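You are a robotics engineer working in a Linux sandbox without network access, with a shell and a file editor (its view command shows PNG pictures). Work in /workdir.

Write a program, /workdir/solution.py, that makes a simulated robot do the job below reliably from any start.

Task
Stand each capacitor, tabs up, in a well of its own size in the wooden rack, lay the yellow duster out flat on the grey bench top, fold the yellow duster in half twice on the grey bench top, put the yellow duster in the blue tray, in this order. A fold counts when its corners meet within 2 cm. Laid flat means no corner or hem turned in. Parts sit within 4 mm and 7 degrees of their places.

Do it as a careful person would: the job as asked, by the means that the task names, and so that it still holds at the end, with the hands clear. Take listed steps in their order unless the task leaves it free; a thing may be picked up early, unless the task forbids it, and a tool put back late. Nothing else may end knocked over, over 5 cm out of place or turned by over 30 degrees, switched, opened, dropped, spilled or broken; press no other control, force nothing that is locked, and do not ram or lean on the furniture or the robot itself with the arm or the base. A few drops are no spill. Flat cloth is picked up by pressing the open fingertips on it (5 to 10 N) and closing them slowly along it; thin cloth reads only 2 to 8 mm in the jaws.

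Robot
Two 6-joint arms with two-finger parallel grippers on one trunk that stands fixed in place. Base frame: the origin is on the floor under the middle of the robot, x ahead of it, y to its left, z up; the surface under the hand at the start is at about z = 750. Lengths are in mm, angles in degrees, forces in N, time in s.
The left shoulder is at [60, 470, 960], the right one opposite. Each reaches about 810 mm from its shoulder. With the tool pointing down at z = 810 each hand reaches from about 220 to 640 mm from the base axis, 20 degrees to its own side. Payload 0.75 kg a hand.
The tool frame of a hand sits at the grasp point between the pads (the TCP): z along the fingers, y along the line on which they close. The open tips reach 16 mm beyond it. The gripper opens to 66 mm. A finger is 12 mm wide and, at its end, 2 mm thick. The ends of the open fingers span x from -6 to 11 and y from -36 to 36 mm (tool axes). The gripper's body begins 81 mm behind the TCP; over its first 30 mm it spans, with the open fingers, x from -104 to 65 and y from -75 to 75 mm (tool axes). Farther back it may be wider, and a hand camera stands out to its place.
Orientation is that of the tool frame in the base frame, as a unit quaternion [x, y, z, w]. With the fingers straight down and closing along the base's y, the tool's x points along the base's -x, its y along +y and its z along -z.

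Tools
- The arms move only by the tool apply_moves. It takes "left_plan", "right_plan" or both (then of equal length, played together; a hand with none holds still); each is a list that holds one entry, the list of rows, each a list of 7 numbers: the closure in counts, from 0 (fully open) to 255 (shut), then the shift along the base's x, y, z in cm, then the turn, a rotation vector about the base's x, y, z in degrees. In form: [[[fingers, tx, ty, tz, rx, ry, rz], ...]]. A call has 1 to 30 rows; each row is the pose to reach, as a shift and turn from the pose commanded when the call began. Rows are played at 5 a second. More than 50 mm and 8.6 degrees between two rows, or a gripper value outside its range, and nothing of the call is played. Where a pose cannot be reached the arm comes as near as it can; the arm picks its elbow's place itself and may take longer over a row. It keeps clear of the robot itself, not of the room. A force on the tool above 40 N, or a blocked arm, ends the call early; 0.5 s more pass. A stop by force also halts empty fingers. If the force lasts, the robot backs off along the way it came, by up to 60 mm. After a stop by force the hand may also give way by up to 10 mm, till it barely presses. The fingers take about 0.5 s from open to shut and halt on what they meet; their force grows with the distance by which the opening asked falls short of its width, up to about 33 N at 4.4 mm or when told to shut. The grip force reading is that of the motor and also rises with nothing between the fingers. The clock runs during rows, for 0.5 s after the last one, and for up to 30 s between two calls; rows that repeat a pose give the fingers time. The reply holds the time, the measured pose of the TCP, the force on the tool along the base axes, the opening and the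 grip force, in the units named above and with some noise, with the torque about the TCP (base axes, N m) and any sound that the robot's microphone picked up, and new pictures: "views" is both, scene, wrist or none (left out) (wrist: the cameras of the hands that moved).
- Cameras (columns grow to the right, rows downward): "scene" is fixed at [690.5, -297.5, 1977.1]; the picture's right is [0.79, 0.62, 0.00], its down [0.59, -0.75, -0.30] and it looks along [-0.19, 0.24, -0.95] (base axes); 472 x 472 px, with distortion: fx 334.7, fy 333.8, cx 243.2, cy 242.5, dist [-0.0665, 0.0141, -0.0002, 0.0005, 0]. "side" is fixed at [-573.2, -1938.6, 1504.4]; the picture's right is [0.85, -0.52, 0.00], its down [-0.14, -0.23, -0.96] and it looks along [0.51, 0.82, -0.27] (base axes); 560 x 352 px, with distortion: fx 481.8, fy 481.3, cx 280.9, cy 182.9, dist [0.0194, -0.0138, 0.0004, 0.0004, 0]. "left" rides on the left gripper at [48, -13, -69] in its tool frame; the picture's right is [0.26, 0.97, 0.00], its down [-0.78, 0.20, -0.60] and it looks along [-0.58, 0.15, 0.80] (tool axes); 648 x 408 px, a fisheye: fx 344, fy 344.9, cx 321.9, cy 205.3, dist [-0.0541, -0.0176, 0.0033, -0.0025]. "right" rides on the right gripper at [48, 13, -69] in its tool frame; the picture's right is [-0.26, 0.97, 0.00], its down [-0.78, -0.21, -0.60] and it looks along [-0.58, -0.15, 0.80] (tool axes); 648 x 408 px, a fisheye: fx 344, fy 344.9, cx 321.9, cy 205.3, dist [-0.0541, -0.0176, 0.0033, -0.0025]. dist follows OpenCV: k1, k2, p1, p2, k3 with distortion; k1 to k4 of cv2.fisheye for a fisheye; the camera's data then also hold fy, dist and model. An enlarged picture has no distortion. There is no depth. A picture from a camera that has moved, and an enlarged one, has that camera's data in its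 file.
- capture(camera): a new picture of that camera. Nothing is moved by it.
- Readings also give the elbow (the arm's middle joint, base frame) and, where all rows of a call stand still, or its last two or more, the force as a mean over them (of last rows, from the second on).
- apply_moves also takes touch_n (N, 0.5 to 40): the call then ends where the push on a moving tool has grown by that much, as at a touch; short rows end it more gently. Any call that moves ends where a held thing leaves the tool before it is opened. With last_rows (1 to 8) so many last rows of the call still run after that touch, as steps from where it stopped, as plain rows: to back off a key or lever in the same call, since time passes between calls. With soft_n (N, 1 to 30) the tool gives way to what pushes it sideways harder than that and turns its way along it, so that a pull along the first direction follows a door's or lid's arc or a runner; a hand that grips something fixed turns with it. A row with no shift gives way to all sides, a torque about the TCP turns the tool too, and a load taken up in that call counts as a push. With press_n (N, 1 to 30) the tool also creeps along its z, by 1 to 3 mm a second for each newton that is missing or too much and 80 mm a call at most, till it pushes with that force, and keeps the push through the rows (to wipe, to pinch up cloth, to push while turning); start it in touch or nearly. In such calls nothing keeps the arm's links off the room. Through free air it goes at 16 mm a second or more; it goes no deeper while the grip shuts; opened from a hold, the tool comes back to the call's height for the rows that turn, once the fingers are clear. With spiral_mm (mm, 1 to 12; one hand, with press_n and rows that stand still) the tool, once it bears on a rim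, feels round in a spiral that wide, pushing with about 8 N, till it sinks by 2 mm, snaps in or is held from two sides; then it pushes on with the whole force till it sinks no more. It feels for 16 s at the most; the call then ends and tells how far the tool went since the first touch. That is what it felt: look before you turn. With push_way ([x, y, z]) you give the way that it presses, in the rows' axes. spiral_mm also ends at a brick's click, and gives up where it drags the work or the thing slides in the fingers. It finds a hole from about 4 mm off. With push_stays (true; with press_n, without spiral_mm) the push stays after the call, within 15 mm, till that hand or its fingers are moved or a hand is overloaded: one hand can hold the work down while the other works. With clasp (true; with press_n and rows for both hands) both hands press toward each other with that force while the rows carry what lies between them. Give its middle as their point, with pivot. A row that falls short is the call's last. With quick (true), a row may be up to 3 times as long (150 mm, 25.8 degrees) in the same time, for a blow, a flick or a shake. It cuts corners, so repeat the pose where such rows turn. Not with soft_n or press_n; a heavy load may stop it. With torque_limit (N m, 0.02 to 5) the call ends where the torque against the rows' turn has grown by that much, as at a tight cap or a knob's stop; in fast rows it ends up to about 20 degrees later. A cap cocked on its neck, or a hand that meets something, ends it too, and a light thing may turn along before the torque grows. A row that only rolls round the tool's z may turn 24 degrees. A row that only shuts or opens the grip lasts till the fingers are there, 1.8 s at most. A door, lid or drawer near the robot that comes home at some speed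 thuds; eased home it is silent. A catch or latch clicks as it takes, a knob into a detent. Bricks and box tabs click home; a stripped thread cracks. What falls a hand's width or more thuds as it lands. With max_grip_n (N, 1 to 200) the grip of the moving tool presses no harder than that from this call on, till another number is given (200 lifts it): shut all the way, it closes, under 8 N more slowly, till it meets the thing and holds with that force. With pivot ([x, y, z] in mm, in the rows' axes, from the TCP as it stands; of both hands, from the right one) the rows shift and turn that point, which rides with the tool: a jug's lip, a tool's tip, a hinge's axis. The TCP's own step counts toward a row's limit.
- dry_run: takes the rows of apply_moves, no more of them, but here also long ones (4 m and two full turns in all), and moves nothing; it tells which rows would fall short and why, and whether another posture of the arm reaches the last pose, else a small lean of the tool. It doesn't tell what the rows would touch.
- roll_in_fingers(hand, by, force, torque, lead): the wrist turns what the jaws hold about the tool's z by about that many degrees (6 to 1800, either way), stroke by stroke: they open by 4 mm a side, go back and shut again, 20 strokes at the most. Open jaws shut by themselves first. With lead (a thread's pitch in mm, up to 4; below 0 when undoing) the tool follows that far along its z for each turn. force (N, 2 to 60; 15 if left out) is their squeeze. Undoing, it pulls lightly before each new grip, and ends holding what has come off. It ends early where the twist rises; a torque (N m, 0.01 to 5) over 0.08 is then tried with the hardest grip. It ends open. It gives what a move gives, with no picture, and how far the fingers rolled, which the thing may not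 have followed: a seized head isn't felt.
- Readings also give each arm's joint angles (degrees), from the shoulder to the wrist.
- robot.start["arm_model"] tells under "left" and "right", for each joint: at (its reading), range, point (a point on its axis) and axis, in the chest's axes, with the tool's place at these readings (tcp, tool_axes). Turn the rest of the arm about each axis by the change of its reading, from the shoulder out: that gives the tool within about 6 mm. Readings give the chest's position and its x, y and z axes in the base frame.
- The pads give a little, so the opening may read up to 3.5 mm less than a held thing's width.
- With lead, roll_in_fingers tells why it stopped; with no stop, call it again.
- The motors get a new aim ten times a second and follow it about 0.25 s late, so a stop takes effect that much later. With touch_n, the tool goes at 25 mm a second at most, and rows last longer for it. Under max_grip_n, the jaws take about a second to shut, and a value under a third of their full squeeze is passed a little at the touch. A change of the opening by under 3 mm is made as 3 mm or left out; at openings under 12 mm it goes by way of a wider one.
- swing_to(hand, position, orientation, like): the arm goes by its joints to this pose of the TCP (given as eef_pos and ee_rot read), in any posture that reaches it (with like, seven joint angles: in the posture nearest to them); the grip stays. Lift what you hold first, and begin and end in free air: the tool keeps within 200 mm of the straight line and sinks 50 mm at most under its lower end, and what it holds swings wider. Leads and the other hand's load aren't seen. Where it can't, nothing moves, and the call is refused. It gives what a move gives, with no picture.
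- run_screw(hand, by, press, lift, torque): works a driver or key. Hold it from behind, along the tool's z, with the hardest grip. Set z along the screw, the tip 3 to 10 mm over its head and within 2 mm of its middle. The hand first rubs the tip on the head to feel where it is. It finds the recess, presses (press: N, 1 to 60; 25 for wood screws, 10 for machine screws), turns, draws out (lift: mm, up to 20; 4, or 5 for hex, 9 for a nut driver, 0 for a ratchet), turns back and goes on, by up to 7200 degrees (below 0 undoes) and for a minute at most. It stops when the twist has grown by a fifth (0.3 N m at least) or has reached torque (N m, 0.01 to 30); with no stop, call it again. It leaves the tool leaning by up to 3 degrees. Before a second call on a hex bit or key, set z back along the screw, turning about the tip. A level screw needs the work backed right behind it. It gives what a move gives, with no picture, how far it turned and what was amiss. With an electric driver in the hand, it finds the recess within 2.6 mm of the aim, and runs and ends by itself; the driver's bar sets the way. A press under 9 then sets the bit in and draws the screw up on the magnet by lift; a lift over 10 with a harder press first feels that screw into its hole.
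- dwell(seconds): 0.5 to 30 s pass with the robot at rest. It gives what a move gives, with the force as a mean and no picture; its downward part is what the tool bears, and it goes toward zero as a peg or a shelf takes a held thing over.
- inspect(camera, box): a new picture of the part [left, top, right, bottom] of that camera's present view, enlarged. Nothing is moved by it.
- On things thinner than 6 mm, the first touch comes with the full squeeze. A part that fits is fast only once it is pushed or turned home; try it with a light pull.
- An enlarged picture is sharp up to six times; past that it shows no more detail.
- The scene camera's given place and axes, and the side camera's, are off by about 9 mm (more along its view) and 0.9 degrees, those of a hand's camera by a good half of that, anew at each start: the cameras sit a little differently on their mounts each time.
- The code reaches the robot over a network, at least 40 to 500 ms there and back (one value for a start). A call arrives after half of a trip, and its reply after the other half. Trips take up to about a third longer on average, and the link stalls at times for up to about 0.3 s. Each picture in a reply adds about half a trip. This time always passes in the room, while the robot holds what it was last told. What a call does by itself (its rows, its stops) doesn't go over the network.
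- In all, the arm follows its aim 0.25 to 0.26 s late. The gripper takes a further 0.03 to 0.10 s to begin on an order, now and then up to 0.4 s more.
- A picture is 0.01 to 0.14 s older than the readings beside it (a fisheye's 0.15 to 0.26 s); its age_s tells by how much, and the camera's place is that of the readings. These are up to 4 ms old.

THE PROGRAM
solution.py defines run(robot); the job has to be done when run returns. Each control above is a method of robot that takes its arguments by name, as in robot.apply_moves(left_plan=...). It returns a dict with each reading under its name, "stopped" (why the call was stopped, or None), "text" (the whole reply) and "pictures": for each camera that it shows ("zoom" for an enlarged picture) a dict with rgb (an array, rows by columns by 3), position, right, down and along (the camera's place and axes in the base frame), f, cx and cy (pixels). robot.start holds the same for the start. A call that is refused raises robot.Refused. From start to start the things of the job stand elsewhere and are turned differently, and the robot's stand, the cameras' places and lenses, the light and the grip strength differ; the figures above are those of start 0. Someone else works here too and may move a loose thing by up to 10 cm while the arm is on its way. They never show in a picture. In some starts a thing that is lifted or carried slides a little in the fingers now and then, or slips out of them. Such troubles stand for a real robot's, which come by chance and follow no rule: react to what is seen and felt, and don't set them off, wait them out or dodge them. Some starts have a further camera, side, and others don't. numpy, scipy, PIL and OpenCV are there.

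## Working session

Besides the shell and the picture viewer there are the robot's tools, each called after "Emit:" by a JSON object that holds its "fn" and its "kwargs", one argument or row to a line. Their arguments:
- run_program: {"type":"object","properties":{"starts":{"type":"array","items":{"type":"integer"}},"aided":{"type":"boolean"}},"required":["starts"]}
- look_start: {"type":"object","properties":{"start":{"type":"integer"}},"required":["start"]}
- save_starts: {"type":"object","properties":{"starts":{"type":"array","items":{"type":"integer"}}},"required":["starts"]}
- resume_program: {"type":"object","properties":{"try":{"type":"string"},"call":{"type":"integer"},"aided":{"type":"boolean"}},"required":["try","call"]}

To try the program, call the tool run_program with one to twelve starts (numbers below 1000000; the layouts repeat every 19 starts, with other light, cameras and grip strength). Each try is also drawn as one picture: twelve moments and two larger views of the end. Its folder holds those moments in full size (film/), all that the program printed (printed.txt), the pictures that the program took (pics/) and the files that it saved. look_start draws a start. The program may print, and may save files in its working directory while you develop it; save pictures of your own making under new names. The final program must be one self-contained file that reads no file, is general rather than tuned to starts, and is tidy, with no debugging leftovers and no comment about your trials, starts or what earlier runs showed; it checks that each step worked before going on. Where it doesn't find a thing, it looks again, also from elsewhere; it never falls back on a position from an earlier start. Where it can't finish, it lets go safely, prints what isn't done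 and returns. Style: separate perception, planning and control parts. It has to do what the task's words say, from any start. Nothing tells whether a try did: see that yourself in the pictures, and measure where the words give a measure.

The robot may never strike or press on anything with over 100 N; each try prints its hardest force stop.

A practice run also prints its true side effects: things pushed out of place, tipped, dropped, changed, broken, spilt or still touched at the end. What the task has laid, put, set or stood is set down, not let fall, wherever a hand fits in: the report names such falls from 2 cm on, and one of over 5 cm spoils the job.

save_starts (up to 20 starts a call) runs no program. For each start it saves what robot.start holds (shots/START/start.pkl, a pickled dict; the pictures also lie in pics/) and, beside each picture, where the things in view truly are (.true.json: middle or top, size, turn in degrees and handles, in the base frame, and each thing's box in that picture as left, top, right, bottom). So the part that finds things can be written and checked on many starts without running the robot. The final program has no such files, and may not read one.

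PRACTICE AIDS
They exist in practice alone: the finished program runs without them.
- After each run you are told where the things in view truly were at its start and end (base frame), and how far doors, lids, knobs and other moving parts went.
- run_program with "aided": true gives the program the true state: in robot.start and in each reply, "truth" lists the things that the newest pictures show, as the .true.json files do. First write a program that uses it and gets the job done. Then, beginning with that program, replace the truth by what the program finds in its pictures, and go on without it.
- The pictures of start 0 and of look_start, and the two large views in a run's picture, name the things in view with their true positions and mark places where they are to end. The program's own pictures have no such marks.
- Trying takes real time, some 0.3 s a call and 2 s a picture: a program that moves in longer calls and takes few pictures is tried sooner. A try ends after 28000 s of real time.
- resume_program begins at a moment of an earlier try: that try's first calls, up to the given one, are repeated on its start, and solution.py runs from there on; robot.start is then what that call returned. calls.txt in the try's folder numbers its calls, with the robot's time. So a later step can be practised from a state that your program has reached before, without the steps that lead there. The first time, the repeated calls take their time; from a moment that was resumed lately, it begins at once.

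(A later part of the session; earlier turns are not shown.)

View /workdir/v/a.png

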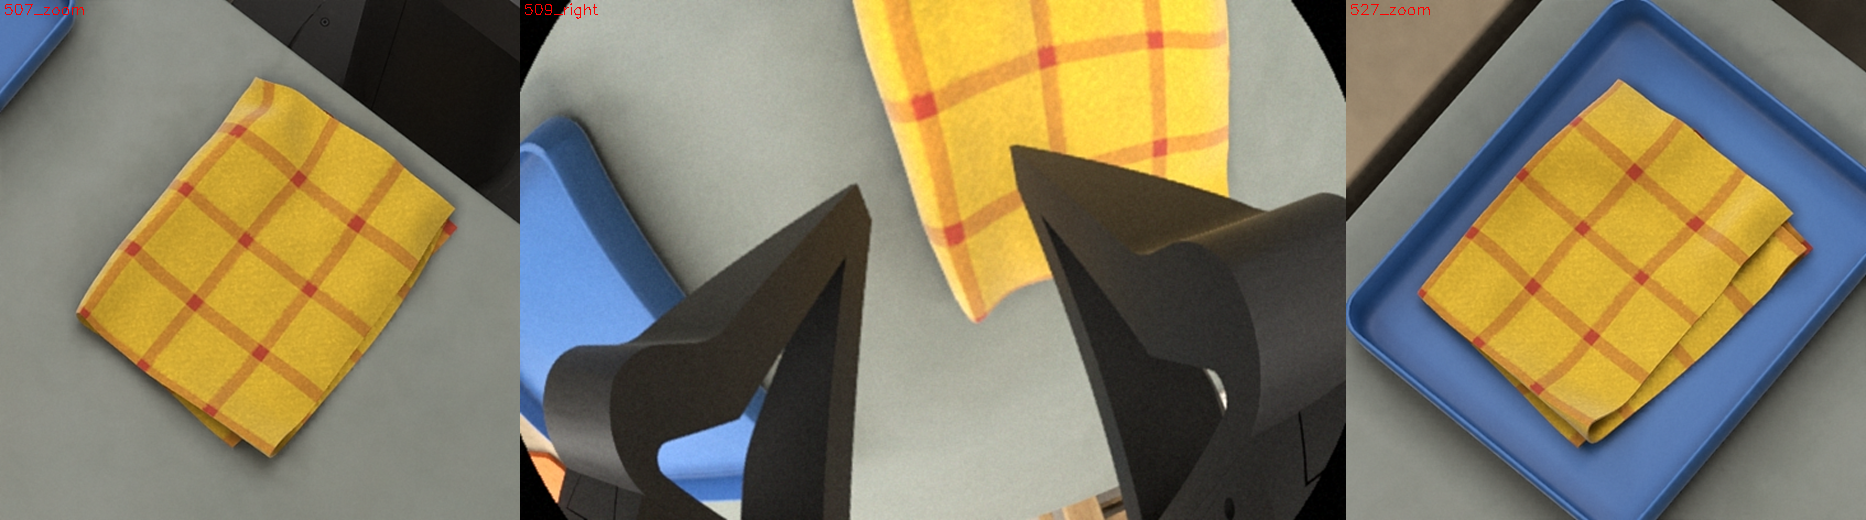

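```bash
cd /workdir; for r in runs/0{68,69,7[0-9],8[0-9]}_start13; do if grep -q "END\|crease_touches" $r/log.txt 2>/dev/null; then echo == $r; grep -h "FOLD2\|END\|crease_touches\|pinch_up\|tray" $r/log.txt | cut -c1-200 | tail -8; fi; done
```

```text
== runs/080_start13
  pinch_up call 377 t 655.6 L[440, -82, 767] 1.9 R[271, -181, 777] 1.9
  pinch_up call 404 t 721.5 L[283, 142, 764] 1.9 R[280, -440, 1005] 39.7
  pinch_up call 489 t 891.5 L[496, -75, 768] 1.9 R[279, -437, 1006] 29.7
  pinch_up call 518 t 952.4 L[272, 202, 777] 1.6 R[419, 95, 773] 1.9
  pinch_up call 550 t 1023.2 L[452, 151, 768] 2.4 R[464, -109, 768] 2.4
  pinch_up call 576 t 1084.3 L[473, 27, 765] 2.2 R[293, 23, 767] 2.2
  pinch_up call 592 t 1123.9 L[258, 500, 1026] 65.9 R[319, -82, 765] 4.1
   # END x [281, 373, 321, 345] y [304, 327, 23, 48] z [751, 761, 754, 762] spread 308 0.0 65.9 top 
== runs/088_start13
  crease_touches call 455 t 763.2 right [390, -12] yaw 0 lean 5
  pinch_up TROUBLE the duster is not in the fingers call 465 t 781.4
  crease_touches call 473 t 790.4 right [390, -19] yaw -1 lean 5
  pinch_up TROUBLE the duster is not in the fingers call 483 t 807.6
  crease_touches call 491 t 816.6 right [388, -24] yaw -2 lean 5
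  pinch_up TROUBLE the duster is not in the fingers call 499 t 832.2
TROUBLE it does not come to lie in the tray
```

```bash
cd /workdir; cat src/e_duster.py
```

```text
# ======================================================================================================
# Perception: the duster
# ======================================================================================================

def stripe_colour(rgb):
    return ramp(-shares(rgb)[0], -0.8, -0.6)


def cloth_pattern(rgb):
    return np.stack([cloth_colour(rgb), cloth_colour(rgb) * stripe_colour(rgb)], -1)


@dataclass(eq=False)
class Corner:
    """A corner of the duster's outline."""
    point: np.ndarray
    sides: np.ndarray                        # the two directions that lead away from it
    likeness: float                          # of the pattern to that at a true corner
    blunt: float                             # how much of its tip is missing

    @property
    def inward(self):
        return unit(self.sides.sum(0))

    @property
    def true(self):
        return self.likeness > 0.6


class Footprint:
    """The duster as it lies on a level, from pictures and their masks; each picture fills in what those before it hide."""

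    def __init__(self, pictures, grid):
        self.grid, self.seen = grid, np.zeros(grid.points.shape[:2], bool)
        self.rgb = np.full(grid.points.shape, GREY, np.float32)
        for view, hidden in pictures:
            new = (view.sample(grid.points, ~hidden) > 0.99) & ~self.seen
            self.rgb[new] = view.sample(grid.points, smooth(view.rgb, 0.5))[new]
            self.seen |= new
        cloth = cv2.morphologyEx((cloth_colour(self.rgb) > 0.5).astype(np.uint8), cv2.MORPH_OPEN, np.ones((3, 3)))
        contours = [each for each in cv2.findContours(cloth, cv2.RETR_EXTERNAL, cv2.CHAIN_APPROX_NONE)[0]
                    if cv2.contourArea(each) * grid.step ** 2 > 600 and self._yellow_within(each)]
        self.cloth = cv2.drawContours(np.zeros_like(cloth), contours, -1, 1, cv2.FILLED) > 0
        self.outlines = [grid.point(each[:, 0]) for each in contours]

    def _yellow_within(self, contour):
        inside = cv2.drawContours(np.zeros(self.seen.shape, np.uint8), [contour], -1, 1, cv2.FILLED) > 0
        return np.mean(blueness(self.rgb[inside]) < -0.42) > 0.2

    @property
    def points(self):
        return self.grid.points[self.cloth]

    @property
    def area(self):
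        return self.cloth.sum() * self.grid.step ** 2

    def value(self, image, points):
        return values_at(image, self.grid.cell(points), 0.0)

    def depth(self):
        """How far each cell lies inside the outline."""
        return cv2.distanceTransform(self.cloth.astype(np.uint8), cv2.DIST_L2, 3) * self.grid.step

    def unseen_border(self):
        """Points of the outline at which the duster may go on out of sight."""
        points = np.vstack(self.outlines + [np.zeros((0, 3))])
        return points[self.value(cv2.erode(self.seen.astype(np.uint8), np.ones((5, 5)), borderValue=0), points) < 0.5]

    def _likeness(self, point, sides):
        u, v = np.meshgrid(np.arange(2.0, 64.0), np.arange(2.0, 64.0))
        points = point + u[..., None] * sides[0] + v[..., None] * sides[1]
        shown = self.value(self.cloth, points) > 0.99
        if shown.mean() < 0.6:
            return 0.0
        stripes = self.value(stripe_colour(self.rgb), points)[shown]
        patterns = [smooth(((u + a) % CHECK < STRIPE) | ((v + b) % CHECK < STRIPE), 2.0)[shown]
                    for a, b in itertools.product((0, STRIPE), repeat=2)]
        return max(unit(stripes - stripes.mean()) @ unit(pattern - pattern.mean()) for pattern in patterns)

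    def _corner_at(self, line, index):
        reach = np.linalg.norm(line - line[index], axis=1)
        arms = []
        for way in (-1, 1):
            run = (index + way * np.arange(min(len(line), int(60 / self.grid.step)))) % len(line)
            run = run[:np.argmax(np.r_[reach[run], np.inf] > 32)]
            points = line[run[reach[run] > 6]]
            if len(points) < 8:
                return None
            _, spread, axes = np.linalg.svd(points - points.mean(0), full_matrices=False)
            if spread[1] > 1.3 * np.sqrt(len(points)) or self.value(self.seen, points + 3 * unit(line[index] - line.mean(0))).mean() < 0.6:
                return None
            arms.append((points.mean(0), axes[0] * np.sign(axes[0] @ (points.mean(0) - line[index]))))
        (first, first_way), (second, second_way) = arms
        if abs(first_way @ second_way) > 0.45:
            return None
        sides = np.array([first_way, second_way])
        point = first + first_way * np.linalg.solve((sides * [[1], [-1]]).T[:2], (second - first)[:2])[0]
        blunt = flat_distance(line, point).min()
        if blunt > 9 or self.value(self.cloth, (point + 15 * sides.sum(0))[None])[0] < 0.5:
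            return None
        return Corner(point, sides, self._likeness(point, sides), blunt)

    def corners(self):
        """The outline's square corners, the truest first."""
        found, span = [], int(20 / self.grid.step)
        for line in self.outlines:
            sharpness = np.sum(unit(np.roll(line, span, 0) - line) * unit(np.roll(line, -span, 0) - line), 1)
            for index in np.argsort(-sharpness):
                if sharpness[index] < -0.6:
                    break
                if sharpness[index] >= sharpness.take(np.arange(index - span // 2, index + span // 2), mode='wrap').max():
                    corner = self._corner_at(line, index)
                    if corner is not None and all(flat_distance(corner.point, other.point) > 10 for other in found):
                        found.append(corner)
        return sorted(found, key=lambda corner: -corner.likeness)

    def rectangle(self, size, tolerance):
        """Four points round the outline, if that is a whole rectangle of this size, its long side first; else None."""
        corners = [corner.point for corner in self.corners() if corner.blunt < 0.55 * tolerance]
        for points in itertools.combinations(corners, 4):
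            points = np.array(sorted(points, key=lambda point: bearing(point - np.mean(points, 0))))
            points = np.roll(points, int(flat_distance(points[0], points[1]) < flat_distance(points[1], points[2])), 0)
            lengths = flat_distance(points, np.roll(points, -1, 0))
            sides = outline(points, 4, 0)[0]
            if (np.abs(lengths - np.tile(size, 2)).max() < tolerance
                    and cKDTree(np.vstack(self.outlines)).query(sides)[0].max() < tolerance):
                return points
        return None

    def frame(self):
        """The pose and the size of the least rectangle round the duster; its x is the side that points most ahead."""
        (x, y), size, angle = cv2.minAreaRect(self.points[:, :2].astype(np.float32))
        pose = level_pose(x, y, self.grid.pose[2, 3], wrapped(np.radians(angle), np.pi / 2))
        return pose, np.ptp(carry(inverse(pose), self.points), axis=0)[:2]

    def chord(self, point, way):
        """The two points at which the line through `point` leaves the duster, the one behind first."""
        strip = Grid(level_pose(*point, bearing(way)), (900, 16), 1.0)
        along = strip.local[0, self.value(self.cloth, strip.points).mean(0) > 0.5, 0]
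        if len(along) == 0:
            raise Trouble('the duster is not whole in the picture')
        return point + np.outer(along[[0, -1]], way)

    def halving_points(self, way, insets):
        """The line that halves the duster across `way`: its points this far inside the right edge and the left one."""
        across = np.cross(UP, way)
        ends = self.chord(self.frame()[0][:3, 3], across)
        return [self.chord(end + (inset + 10) * inward, way).mean(0) - 10 * inward
                for end, inset, inward in zip(ends, insets, (across, -across))]

    def follows(self, point, way):
        """How well the stripes round `point` run along and across `way`, from -1 to 1."""
        patch = Grid(level_pose(*point, bearing(way)), (70, 70), 1.0)
        across, along = np.gradient(smooth(self.value(stripe_colour(self.rgb), patch.points), 1.5))
        slopes = along + 1j * across
        return np.cos(np.angle(np.sum(slopes ** 4 / (np.abs(slopes) ** 2 + 1e-9))))

    def drift(self, view, hidden, point, window):
        """By how much a close view shows the duster shifted near `point`; None if it shows something else there."""
        near, wide = (Grid(make_pose(at_height(point, self.grid.pose[2, 3])), (size, size), 1.0) for size in (window, window + 30))
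        shown = (view.sample(near.points, ~hidden) > 0.99).astype(np.float32)
        known = smooth(cloth_pattern(self.value(self.rgb, wide.points)), 1.2)
        seen = smooth(cloth_pattern(view.sample(near.points, smooth(view.rgb, 1.0))), 1.2)
        costs = cv2.matchTemplate(known, seen, cv2.TM_SQDIFF, mask=shown) / max(shown.sum(), 1.0)
        cost, _, cell, _ = cv2.minMaxLoc(costs)
        shift = np.r_[wide.half - near.half - cell, 0.0]
        return shift if cost < 0.035 and np.abs(shift).max() < 14 else None


class Silhouette:
    """The duster that hangs from `top`, as a camera beside its lower end sees it."""

    def __init__(self, view, hidden, top):
        warmth = -blueness(smooth(view.rgb, 0.8))
        parts, _ = ndimage.label((warmth > np.clip(np.median(warmth), -0.05, 0.08) + 0.16) & ~hidden)
        self.origin, self.rays = view.position, view.rays(np.argwhere(parts)[:, ::-1])
        self.way = unit(at_height(top - self.origin, 0.0))
        self.left = np.cross(UP, self.way)
        aside, up = self._passing(top)
        labels, below = parts[parts > 0], (np.abs(aside) < 90) & (up > -400) & (up < 0)
        if below.sum() < 200:
            raise Trouble('the hanging duster is not in sight')
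        self.rays = self.rays[labels == np.bincount(labels[below]).argmax()]

    def _passing(self, point):
        """How far to the left of `point`, and how far above it, each ray passes."""
        spots = self.origin - point + self.rays * (self.way @ (point - self.origin) / np.maximum(self.rays @ self.way, 0.05))[:, None]
        return spots @ self.left, spots[:, 2]

    def tips(self, near):
        """The rays to the few lowest tips of the outline."""
        aside, up = self._passing(near)
        order = np.argsort(up)
        rim = order[np.unique(np.round(aside[order] / 3), return_index=True)[1]]
        tips = rim[up[rim] == ndimage.minimum_filter1d(up[rim], 9)]
        return self.rays[tips[np.argsort(up[tips])[:4]]]

    def section(self, point):
        """How far to the left of `point` the nearest part at its height begins and ends."""
        aside, up = self._passing(point)
        aside = np.sort(aside[np.abs(up) < np.abs(up).min() + 5])
        run = min(np.split(aside, np.flatnonzero(np.diff(aside) > 4) + 1), key=lambda run: np.abs(run).min())
        return run[[0, -1]]


def lowest_tip(silhouettes, top):
    """The lowest point on which several silhouettes agree."""
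    origins = np.array([each.origin for each in silhouettes])
    tips = [crossing(origins, np.array(rays)) for rays in itertools.product(*(each.tips(top) for each in silhouettes))]
    return min(tips, key=lambda tip: tip[0][2] + 8 * max(0.0, tip[1] - 3) + 2 * max(0.0, flat_distance(tip[0], top) - 110))[0]


def place_above_tip(silhouettes, tip, height):
    """A point of the hanging duster at this height, as near to its lowest tip as there is room for the fingers."""
    point, sides, asides = at_height(tip, height), np.array([each.left for each in silhouettes]), []
    for each in silhouettes:
        ends = each.section(point)
        asides.append(np.clip(np.clip(0, *ends) + np.array([-18, 18]), *ends).mean())
    return point + np.linalg.solve(sides.T @ sides + 0.1 * np.eye(3), sides.T @ asides)


def lies_flat(footprint):
    """Whether the duster lies open with its length ahead, and with no corner or hem turned in."""
    points = footprint.rectangle(DUSTER_SIZE, 10)
    return points is not None and abs(unit(points[1] - points[0])[0]) > 0.96


def has_size(footprint, least, most):
    size = footprint.frame()[1]
    return bool(np.all((size > least) & (size < most))) and footprint.area > 0.8 * np.prod(least)


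def lies_halved(footprint):
    """A layer that lies askew makes the outline larger, and a hem that is turned in makes it smaller."""
    return has_size(footprint, DUSTER_SIZE / (2, 1) - 7, DUSTER_SIZE / (2, 1) + (18, 11))


def lies_quartered(footprint, play=0.0):
    return has_size(footprint, DUSTER_SIZE / 2 - 12 - play, DUSTER_SIZE / 2 + (22, 16) + play)
```

```bash
cd /workdir && cat runs/088_start13/log.txt | cut -c1-220 | tail -32; ls runs/088_start13 runs/088_start13/film; grep -n "def crease_touches" -A8 runs/088_start13/solution.py; for r in 085 086 087; do echo == $r; cat runs/${r}_start13/log.txt | cut -c1-200 | tail -22; done
```

```text
    L[462, 20, 777] 3.8 R[295, 14, 754] 48.3
   cone [[11, 1], [10, 1], [14, -1], [15, -4]]
PINCH P 10.0 L[466, 19, 777] 3.8 R[297, 16, 766] 2.2 gather [[7, 14], [1, 29], [16, -2], [0, -21]]
   # hang2 x [72, 70, -4, -22] y [-90, -3, 15, -13] z [-154, -154, -133, -108] spread 131 3.8 2.4 top 
  follow_furniture call 454 t 763.2 ([451, -256], [624, 362])
  look_at_duster call 455 t 763.2 area 31.1 frame [219, 165] [475, -24]/0.51/2 [500, 117]/0.32/2 [282, -25]/0.31/1 truth [[371, 40, 751], [368, 139, 752], [299, 134, 751], [282, 100, 751]] spread 118
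  crease_touches call 455 t 763.2 right [390, -12] yaw 0 lean 5
    drift [ 4.  0.  0.] cost 0.015
  aim call 457 t 768.0 (True, ['right [394, -12] yaw 0 lean 5'])
  pinch_up TROUBLE the duster is not in the fingers call 465 t 781.4
Gripping the folded duster again: the duster is not in the fingers.
  follow_furniture call 469 t 788.5 ([451, -256], [624, 362])
  look_at_duster call 470 t 788.5 area 31.3 frame [217, 169] [472, -32]/0.71/5 [283, -29]/0.32/1 [501, 112]/0.24/2 truth [[371, 40, 751], [367, 139, 753], [298, 130, 751], [282, 96, 751]] spread 116
  follow_furniture call 472 t 790.4 ([451, -256], [624, 362])
  look_at_duster call 473 t 790.4 area 31.5 frame [218, 170] [472, -33]/0.68/4 [282, -30]/0.37/1 [501, 112]/0.23/2 [297, 127]/0.01/1 truth [[371, 40, 751], [367, 139, 753], [298, 130, 751], [282, 96, 751]] spread 116
  crease_touches call 473 t 790.4 right [390, -19] yaw -1 lean 5
    drift [ 0.  1.  0.] cost 0.009
  aim call 475 t 795.0 (True, ['right [390, -18] yaw -1 lean 5'])
  pinch_up TROUBLE the duster is not in the fingers call 483 t 807.6
Gripping the folded duster again: the duster is not in the fingers.
  follow_furniture call 487 t 814.5 ([451, -256], [624, 362])
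  look_at_duster call 488 t 814.5 area 31.7 frame [217, 173] [473, -35]/0.68/5 [282, -31]/0.34/0 [501, 108]/0.14/2 [298, 123]/0.01/0 truth [[371, 40, 751], [367, 139, 753], [298, 127, 751], [282, 93, 751]] spread 114
  follow_furniture call 490 t 816.6 ([451, -256], [624, 362])
  look_at_duster call 491 t 816.6 area 31.9 frame [217, 174] [472, -36]/0.73/5 [281, -33]/0.35/1 [501, 108]/0.13/2 truth [[371, 40, 751], [367, 139, 753], [298, 127, 751], [282, 93, 751]] spread 114
  crease_touches call 491 t 816.6 right [388, -24] yaw -2 lean 5
    drift [ 0.  0.  0.] cost 0.023
  aim call 493 t 821.2 (True, ['right [388, -24] yaw -2 lean 5'])
  pinch_up TROUBLE the duster is not in the fingers call 499 t 832.2
Gripping the folded duster again: the duster is not in the fingers.
  follow_furniture call 503 t 839.1 ([451, -256], [624, 362])
  look_at_duster call 504 t 839.1 area 32.2 frame [218, 177] [473, -37]/0.69/4 [280, -36]/0.38/2 [501, 105]/0.14/2 [296, 121]/0.08/1 truth [[371, 40, 751], [367, 139, 753], [296, 124, 751], [280, 89, 751]] spread 113
TROUBLE it does not come to lie in the tray
runs/088_start13:
calls.txt
film
film.png
log.txt
pics
printed.txt
solution.py
z0439_p.png
z0447_d.png

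runs/088_start13/film:
00_714s.png
01_716s.png
02_733s.png
03_747s.png
04_752s.png
05_763s.png
06_789s.png
07_791s.png
08_815s.png
09_817s.png
10_839s.png
11_840s.png
1770:def crease_touches(room, arms, footprint):
1771-    """The right hand's grip round the middle of the folded duster's right edge."""
1772-    pose, _ = footprint.frame()
1773-    point = footprint.chord(pose[:3, 3], pose[:3, 1])[0] + 11 * pose[:3, 1]
1774-    touch = fitted(room, Touch(arms[1], point, degrees_of(pose[:3, 0]), 5.0, 30.0))
1775-    if touch is None:
1776-        raise Trouble('the folded duster is out of reach')
1777-    return [touch]
1778-
== 085
  look_at_duster call 428 t 714.4 area 59.7 frame [200, 306] [475, -129]/0.80/2 [481, 165]/0.65/0 truth [[283, -129, 752], [285, 165, 754], [296, 176, 753], [280, -119, 761]] spread 305
  second_fold_touches call 428 t 714.4 ['left [462, 20] yaw -1 lean 12', 'right [290, 24] yaw -1 lean 22']
    drift [ 1.  0.  0.] cost 0.010
hem [281, 281, 281] corners [[283, -129, 752], [285, 165, 754], [296, 176, 753], [280, -119, 761]]
  pinch_up call 442 t 739.6 L[466, 20, 766] 3.8 R[298, 22, 766] 2.4
TEST [] 11 48.0 9 19.0 read 3.8 2.4 gather [[-1, 24], [11, -3], [-11, -32], [-1, 42]]
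   # hang2 x [48, 88, -9, -16] y [-50, 16, -12, -19] z [-155, -155, -124, -106] spread 120 3.8 2.4 top 
   # FOLD2 x [351, 397, 286, 298] y [85, 116, 112, 93] z [751, 775, 751, 751] spread 114 29.7 30.5 top 
== 086
  look_at_duster call 428 t 714.4 area 59.7 frame [200, 306] [475, -129]/0.80/2 [481, 165]/0.65/0 truth [[283, -129, 752], [285, 165, 754], [296, 176, 753], [280, -119, 761]] spread 305
  second_fold_touches call 428 t 714.4 ['left [462, 20] yaw -1 lean 12', 'right [290, 24] yaw -1 lean 22']
    drift [ 1.  0.  0.] cost 0.010
    L[457, 20, 814] 60.5 R[278, 25, 809] 48.3
hem [281, 281, 281] corners [[283, -129, 752], [285, 165, 754], [296, 176, 753], [280, -119, 761]]
  pinch_up call 438 t 736.9 L[476, 17, 777] 6.5 R[297, 23, 770] 48.3
    L[476, 17, 777] 6.5 R[297, 23, 770] 48.3
L 6.5 hem [293, 296, 294] [[24, 4, 1], [30, -3, 1], [31, -5, 1], [24, 4, 0]]
    L[479, 15, 807] 6.5 R[297, 23, 770] 48.3
L at 35 hem [300, 304, 300] [[36, 5, 1], [40, -6, 1], [41, -9, 1], [35, 6, 0]]
    L[479, 15, 807] 6.5 R[296, 23, 771] 48.3
  pinch_up call 451 t 750.6 L[479, 15, 807] 6.5 R[317, 24, 765] 3.5
TEST [12, 35] 11 48.0 9 19.0 read 6.5 3.5 gather [[-11, 19], [-6, -14], [-14, -20], [-14, 26]]
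   # hang2 x [-5, -14, -11, -6] y [-19, 21, 22, -23] z [-131, -119, -114, -109] spread 46 6.5 3.5 top 
   # FOLD2 x [294, 286, 288, 330] y [86, 117, 121, 66] z [751, 751, 751, 751] spread 69 30.5 30.5 top 
== 087
  look_at_duster call 428 t 714.4 area 59.7 frame [200, 306] [475, -129]/0.80/2 [481, 165]/0.65/0 truth [[283, -129, 752], [285, 165, 754], [296, 176, 753], [280, -119, 761]] spread 305
  second_fold_touches call 428 t 714.4 ['left [462, 20] yaw -1 lean 12', 'right [290, 24] yaw -1 lean 22']
    drift [ 1.  0.  0.] cost 0.010
    L[457, 20, 816] 60.5 R[278, 26, 810] 48.3
hem [281, 281, 281] corners [[283, -129, 752], [285, 165, 754], [296, 176, 753], [280, -119, 761]]
  pinch_up call 438 t 736.1 L[477, 18, 776] 5.9 R[297, 23, 770] 48.3
    L[477, 18, 776] 5.9 R[297, 23, 770] 48.3
L 5.9 hem [293, 294, 294] [[25, 3, 1], [30, -2, 1], [31, -4, 1], [24, 4, 0]]
    L[480, 15, 811] 5.9 R[297, 23, 770] 48.3
L at 35 hem [301, 304, 302] [[39, 5, 1], [44, -6, 1], [46, -9, 1], [38, 6, 0]]
    L[479, 17, 834] 5.9 R[297, 23, 770] 48.3
L at 60 hem [310, 313, 311] [[58, 9, 1], [57, -10, 1], [60, -15, 1], [56, 9, 0]]
    L[479, 17, 834] 5.9 R[297, 23, 770] 48.3
  pinch_up call 454 t 752.0 L[480, 16, 836] 5.9 R[327, 22, 765] 10.3
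TEST [12, 35, 60] 11 48.0 9 19.0 read 5.9 10.3 gather [[-7, 15], [0, -11], [-5, -14], [-8, 19]]
   # hang2 x [84, 93, -5, -10] y [-58, 16, 14, -5] z [-153, -153, -118, -116] spread 120 5.9 3.0 top 
   # FOLD2 x [412, 418, 297, 310] y [76, 158, 116, 92] z [751, 751, 751, 751] spread 128 30.0 30.0 top 
```

```bash
cd /workdir && cat dev_common.py | head -80; grep -n "def hand_view" -A12 src/*.py; grep -n "^class Grid" -A28 src/*.py; grep -n "CHECK\b.*=\|STRIPE\b.*=\|CLOTH_Z *=\|DUSTER_SIZE *=" src/*.py | head
```

```text
import pickle, time, os
np.set_printoptions(precision=2,suppress=True,linewidth=200,sign=' ')
class Spy:
    """Wraps the robot: keeps the newest truth and a log of calls."""
    def __init__(s,robot): s.r=robot; s.start=robot.start; s.Refused=robot.Refused; s.truth={}; s.before=0; s.log=[]; s.last=robot.start; s.t=0; s.note(robot.start)
    def note(s,r):
        for t in r.get('truth') or []:
            if 'capacitor' in t['name'] and 'rack' not in t['name']: continue
            s.truth[t['name']]=t
        if r.get('truth'): s.all=r['truth']
        s.t=r.get('t',s.t)
    def __getattr__(s,name):
        f=getattr(s.r,name)
        def g(**kw):
            t=time.time(); r=f(**kw); s.note(r); s.last=r
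            s.log.append((name,{k:v for k,v in kw.items()},{k:v for k,v in r.items() if k not in('pictures',)},time.time()-t))
            return r
        return g
def save_state(rig,name,**extra):
    r=rig.robot; rig.robot=None
    pickle.dump((rig.__dict__,extra),open(name,'wb')) ; rig.robot=r
def P(p,yaw=0,lean=0,roll=0): return make_pose(p,tool_axes(yaw,lean,roll))
def save_view(v,name): cv2.imwrite(name,np.clip(v.rgb,0,255).astype(np.uint8)[...,::-1])
class _U(pickle.Unpickler):
    def find_class(s,m,n): return globals()[n] if n in globals() and not m.startswith(('numpy','builtins','copyreg','scipy')) else super().find_class(m,n)
class _P(pickle.Pickler):
    def reducer_override(s,o):
        if isinstance(o,type) and globals().get(o.__name__) is o and o.__module__==__name__: return (eval,('__import__("builtins").KLASS["%s"]'%o.__name__,))
        return NotImplemented
import builtins; builtins.KLASS=globals()
def dump(o,name): _P(open(name,'wb')).dump(o)
def load(name): return pickle.load(open(name,'rb'))
def save_state(rig,name,**extra):
    spy=rig.robot; d=dict(rig.__dict__); d.pop('robot')
    n=getattr(spy,'before',0)+len(spy.log); dump((d,extra,n),name+'.pkl'); print('STATE',name,'call',n,'t',spy.t,'real',round(sum(l[3] for l in spy.log)))
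def load_state(robot,name):
    d,extra,n=load(name); rig=Rig.__new__(Rig); rig.__dict__.update(d)
    if robot is not None: rig.robot=Spy(robot); rig.robot.before=n
    return rig,extra
_LOG=[None]
def print(*a,**k):
    if __name__ in('__main__','off') and not os.path.exists('solution.py') or os.getcwd()=='/workdir': return builtins.print(*a,**k)
    if _LOG[0] is None: _LOG[0]=open('log.txt','w')
    builtins.print(*a,**k,file=_LOG[0],flush=True)
FMT={}
def trace(*names):
    for n in names:
        def mk(f,n):
            def g(*a,**k):
                try: r=f(*a,**k)
                except Trouble as e:
                    print(' ',n,'TROUBLE',e,'call',SPY.before+len(SPY.log),'t',SPY.t); raise
                print(' ',n,'call',SPY.before+len(SPY.log),'t',SPY.t,FMT.get(n,lambda r,a:'')(r,a)); return r
            return g
        globals()[n]=mk(globals()[n],n)
src/j_survey.py:11:def hand_view(rig, arm):
src/j_survey.py-12-    """A picture from a hand's camera and the mask of what its fingers hide."""
src/j_survey.py-13-    view = rig.look(arm)
src/j_survey.py-14-    return view, hidden_by_fingers(view, arm.pose, arm.opening)
src/j_survey.py-15-
src/j_survey.py-16-
src/j_survey.py-17-def rack_points(rack, margin=15.0):
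src/j_survey.py-18-    return carry(rack, box_corners(RACK_SIZE + 2 * margin))
src/j_survey.py-19-
src/j_survey.py-20-
src/j_survey.py-21-def find_furniture(rig, room):
src/j_survey.py-22-    scene = rig.overview()
src/j_survey.py-23-    room.bench = find_bench(scene)
src/b_geometry.py:199:class Grid:
src/b_geometry.py-200-    """A level raster of points; columns run along its own x and rows along its own y."""
src/b_geometry.py-201-
src/b_geometry.py-202-    def __init__(self, pose, size, step):
src/b_geometry.py-203-        self.pose, self.step = pose, step
src/b_geometry.py-204-        self.half = np.round(np.asarray(size[:2], float) / 2 / step)
src/b_geometry.py-205-        x, y = np.meshgrid(*(np.arange(-half, half + 1) * step for half in self.half))
src/b_geometry.py-206-        self.local = np.stack([x, y, np.zeros_like(x)], -1)
src/b_geometry.py-207-        self.points = carry(pose, self.local)
src/b_geometry.py-208-
src/b_geometry.py-209-    def point(self, cells):
src/b_geometry.py-210-        return carry(self.pose, at_height((np.asarray(cells, float) - self.half) * self.step, 0.0))
src/b_geometry.py-211-
src/b_geometry.py-212-    def cell(self, points):
src/b_geometry.py-213-        return carry(inverse(self.pose), points)[..., :2] / self.step + self.half
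src/b_geometry.py-214-
src/b_geometry.py-215-
src/b_geometry.py-216-class Chain:
src/b_geometry.py-217-    """The six moving joints of an arm, as the robot describes them."""
src/b_geometry.py-218-    JOINTS = [0, 1, 3, 4, 5, 6]
src/b_geometry.py-219-
src/b_geometry.py-220-    def __init__(self, model, chest):
src/b_geometry.py-221-        self.zero = np.radians(np.array(model['at'])[self.JOINTS])
src/b_geometry.py-222-        self.limits = np.radians(np.array(model['range'])[self.JOINTS])
src/b_geometry.py-223-        self.points = np.array(model['point'])[self.JOINTS] + chest
src/b_geometry.py-224-        self.axes = unit(np.array(model['axis'])[self.JOINTS])
src/b_geometry.py-225-        self.tool = make_pose(np.array(model['tcp']) + chest, nearest_turn(np.array(model['tool_axes']).T))
src/b_geometry.py-226-        self.shoulder = self.points[1]
src/b_geometry.py-227-
src/a_head.py:29:DUSTER_SIZE = np.array([392.0, 294.0])
src/a_head.py:30:CHECK, STRIPE = 48.7, 8.0                    # the duster's pattern: each check has a stripe along two of its sides
src/a_head.py:31:CLOTH_Z = BENCH_Z + 1.5
src/e_duster.py:80:                    for a, b in itertools.product((0, STRIPE), repeat=2)]
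```

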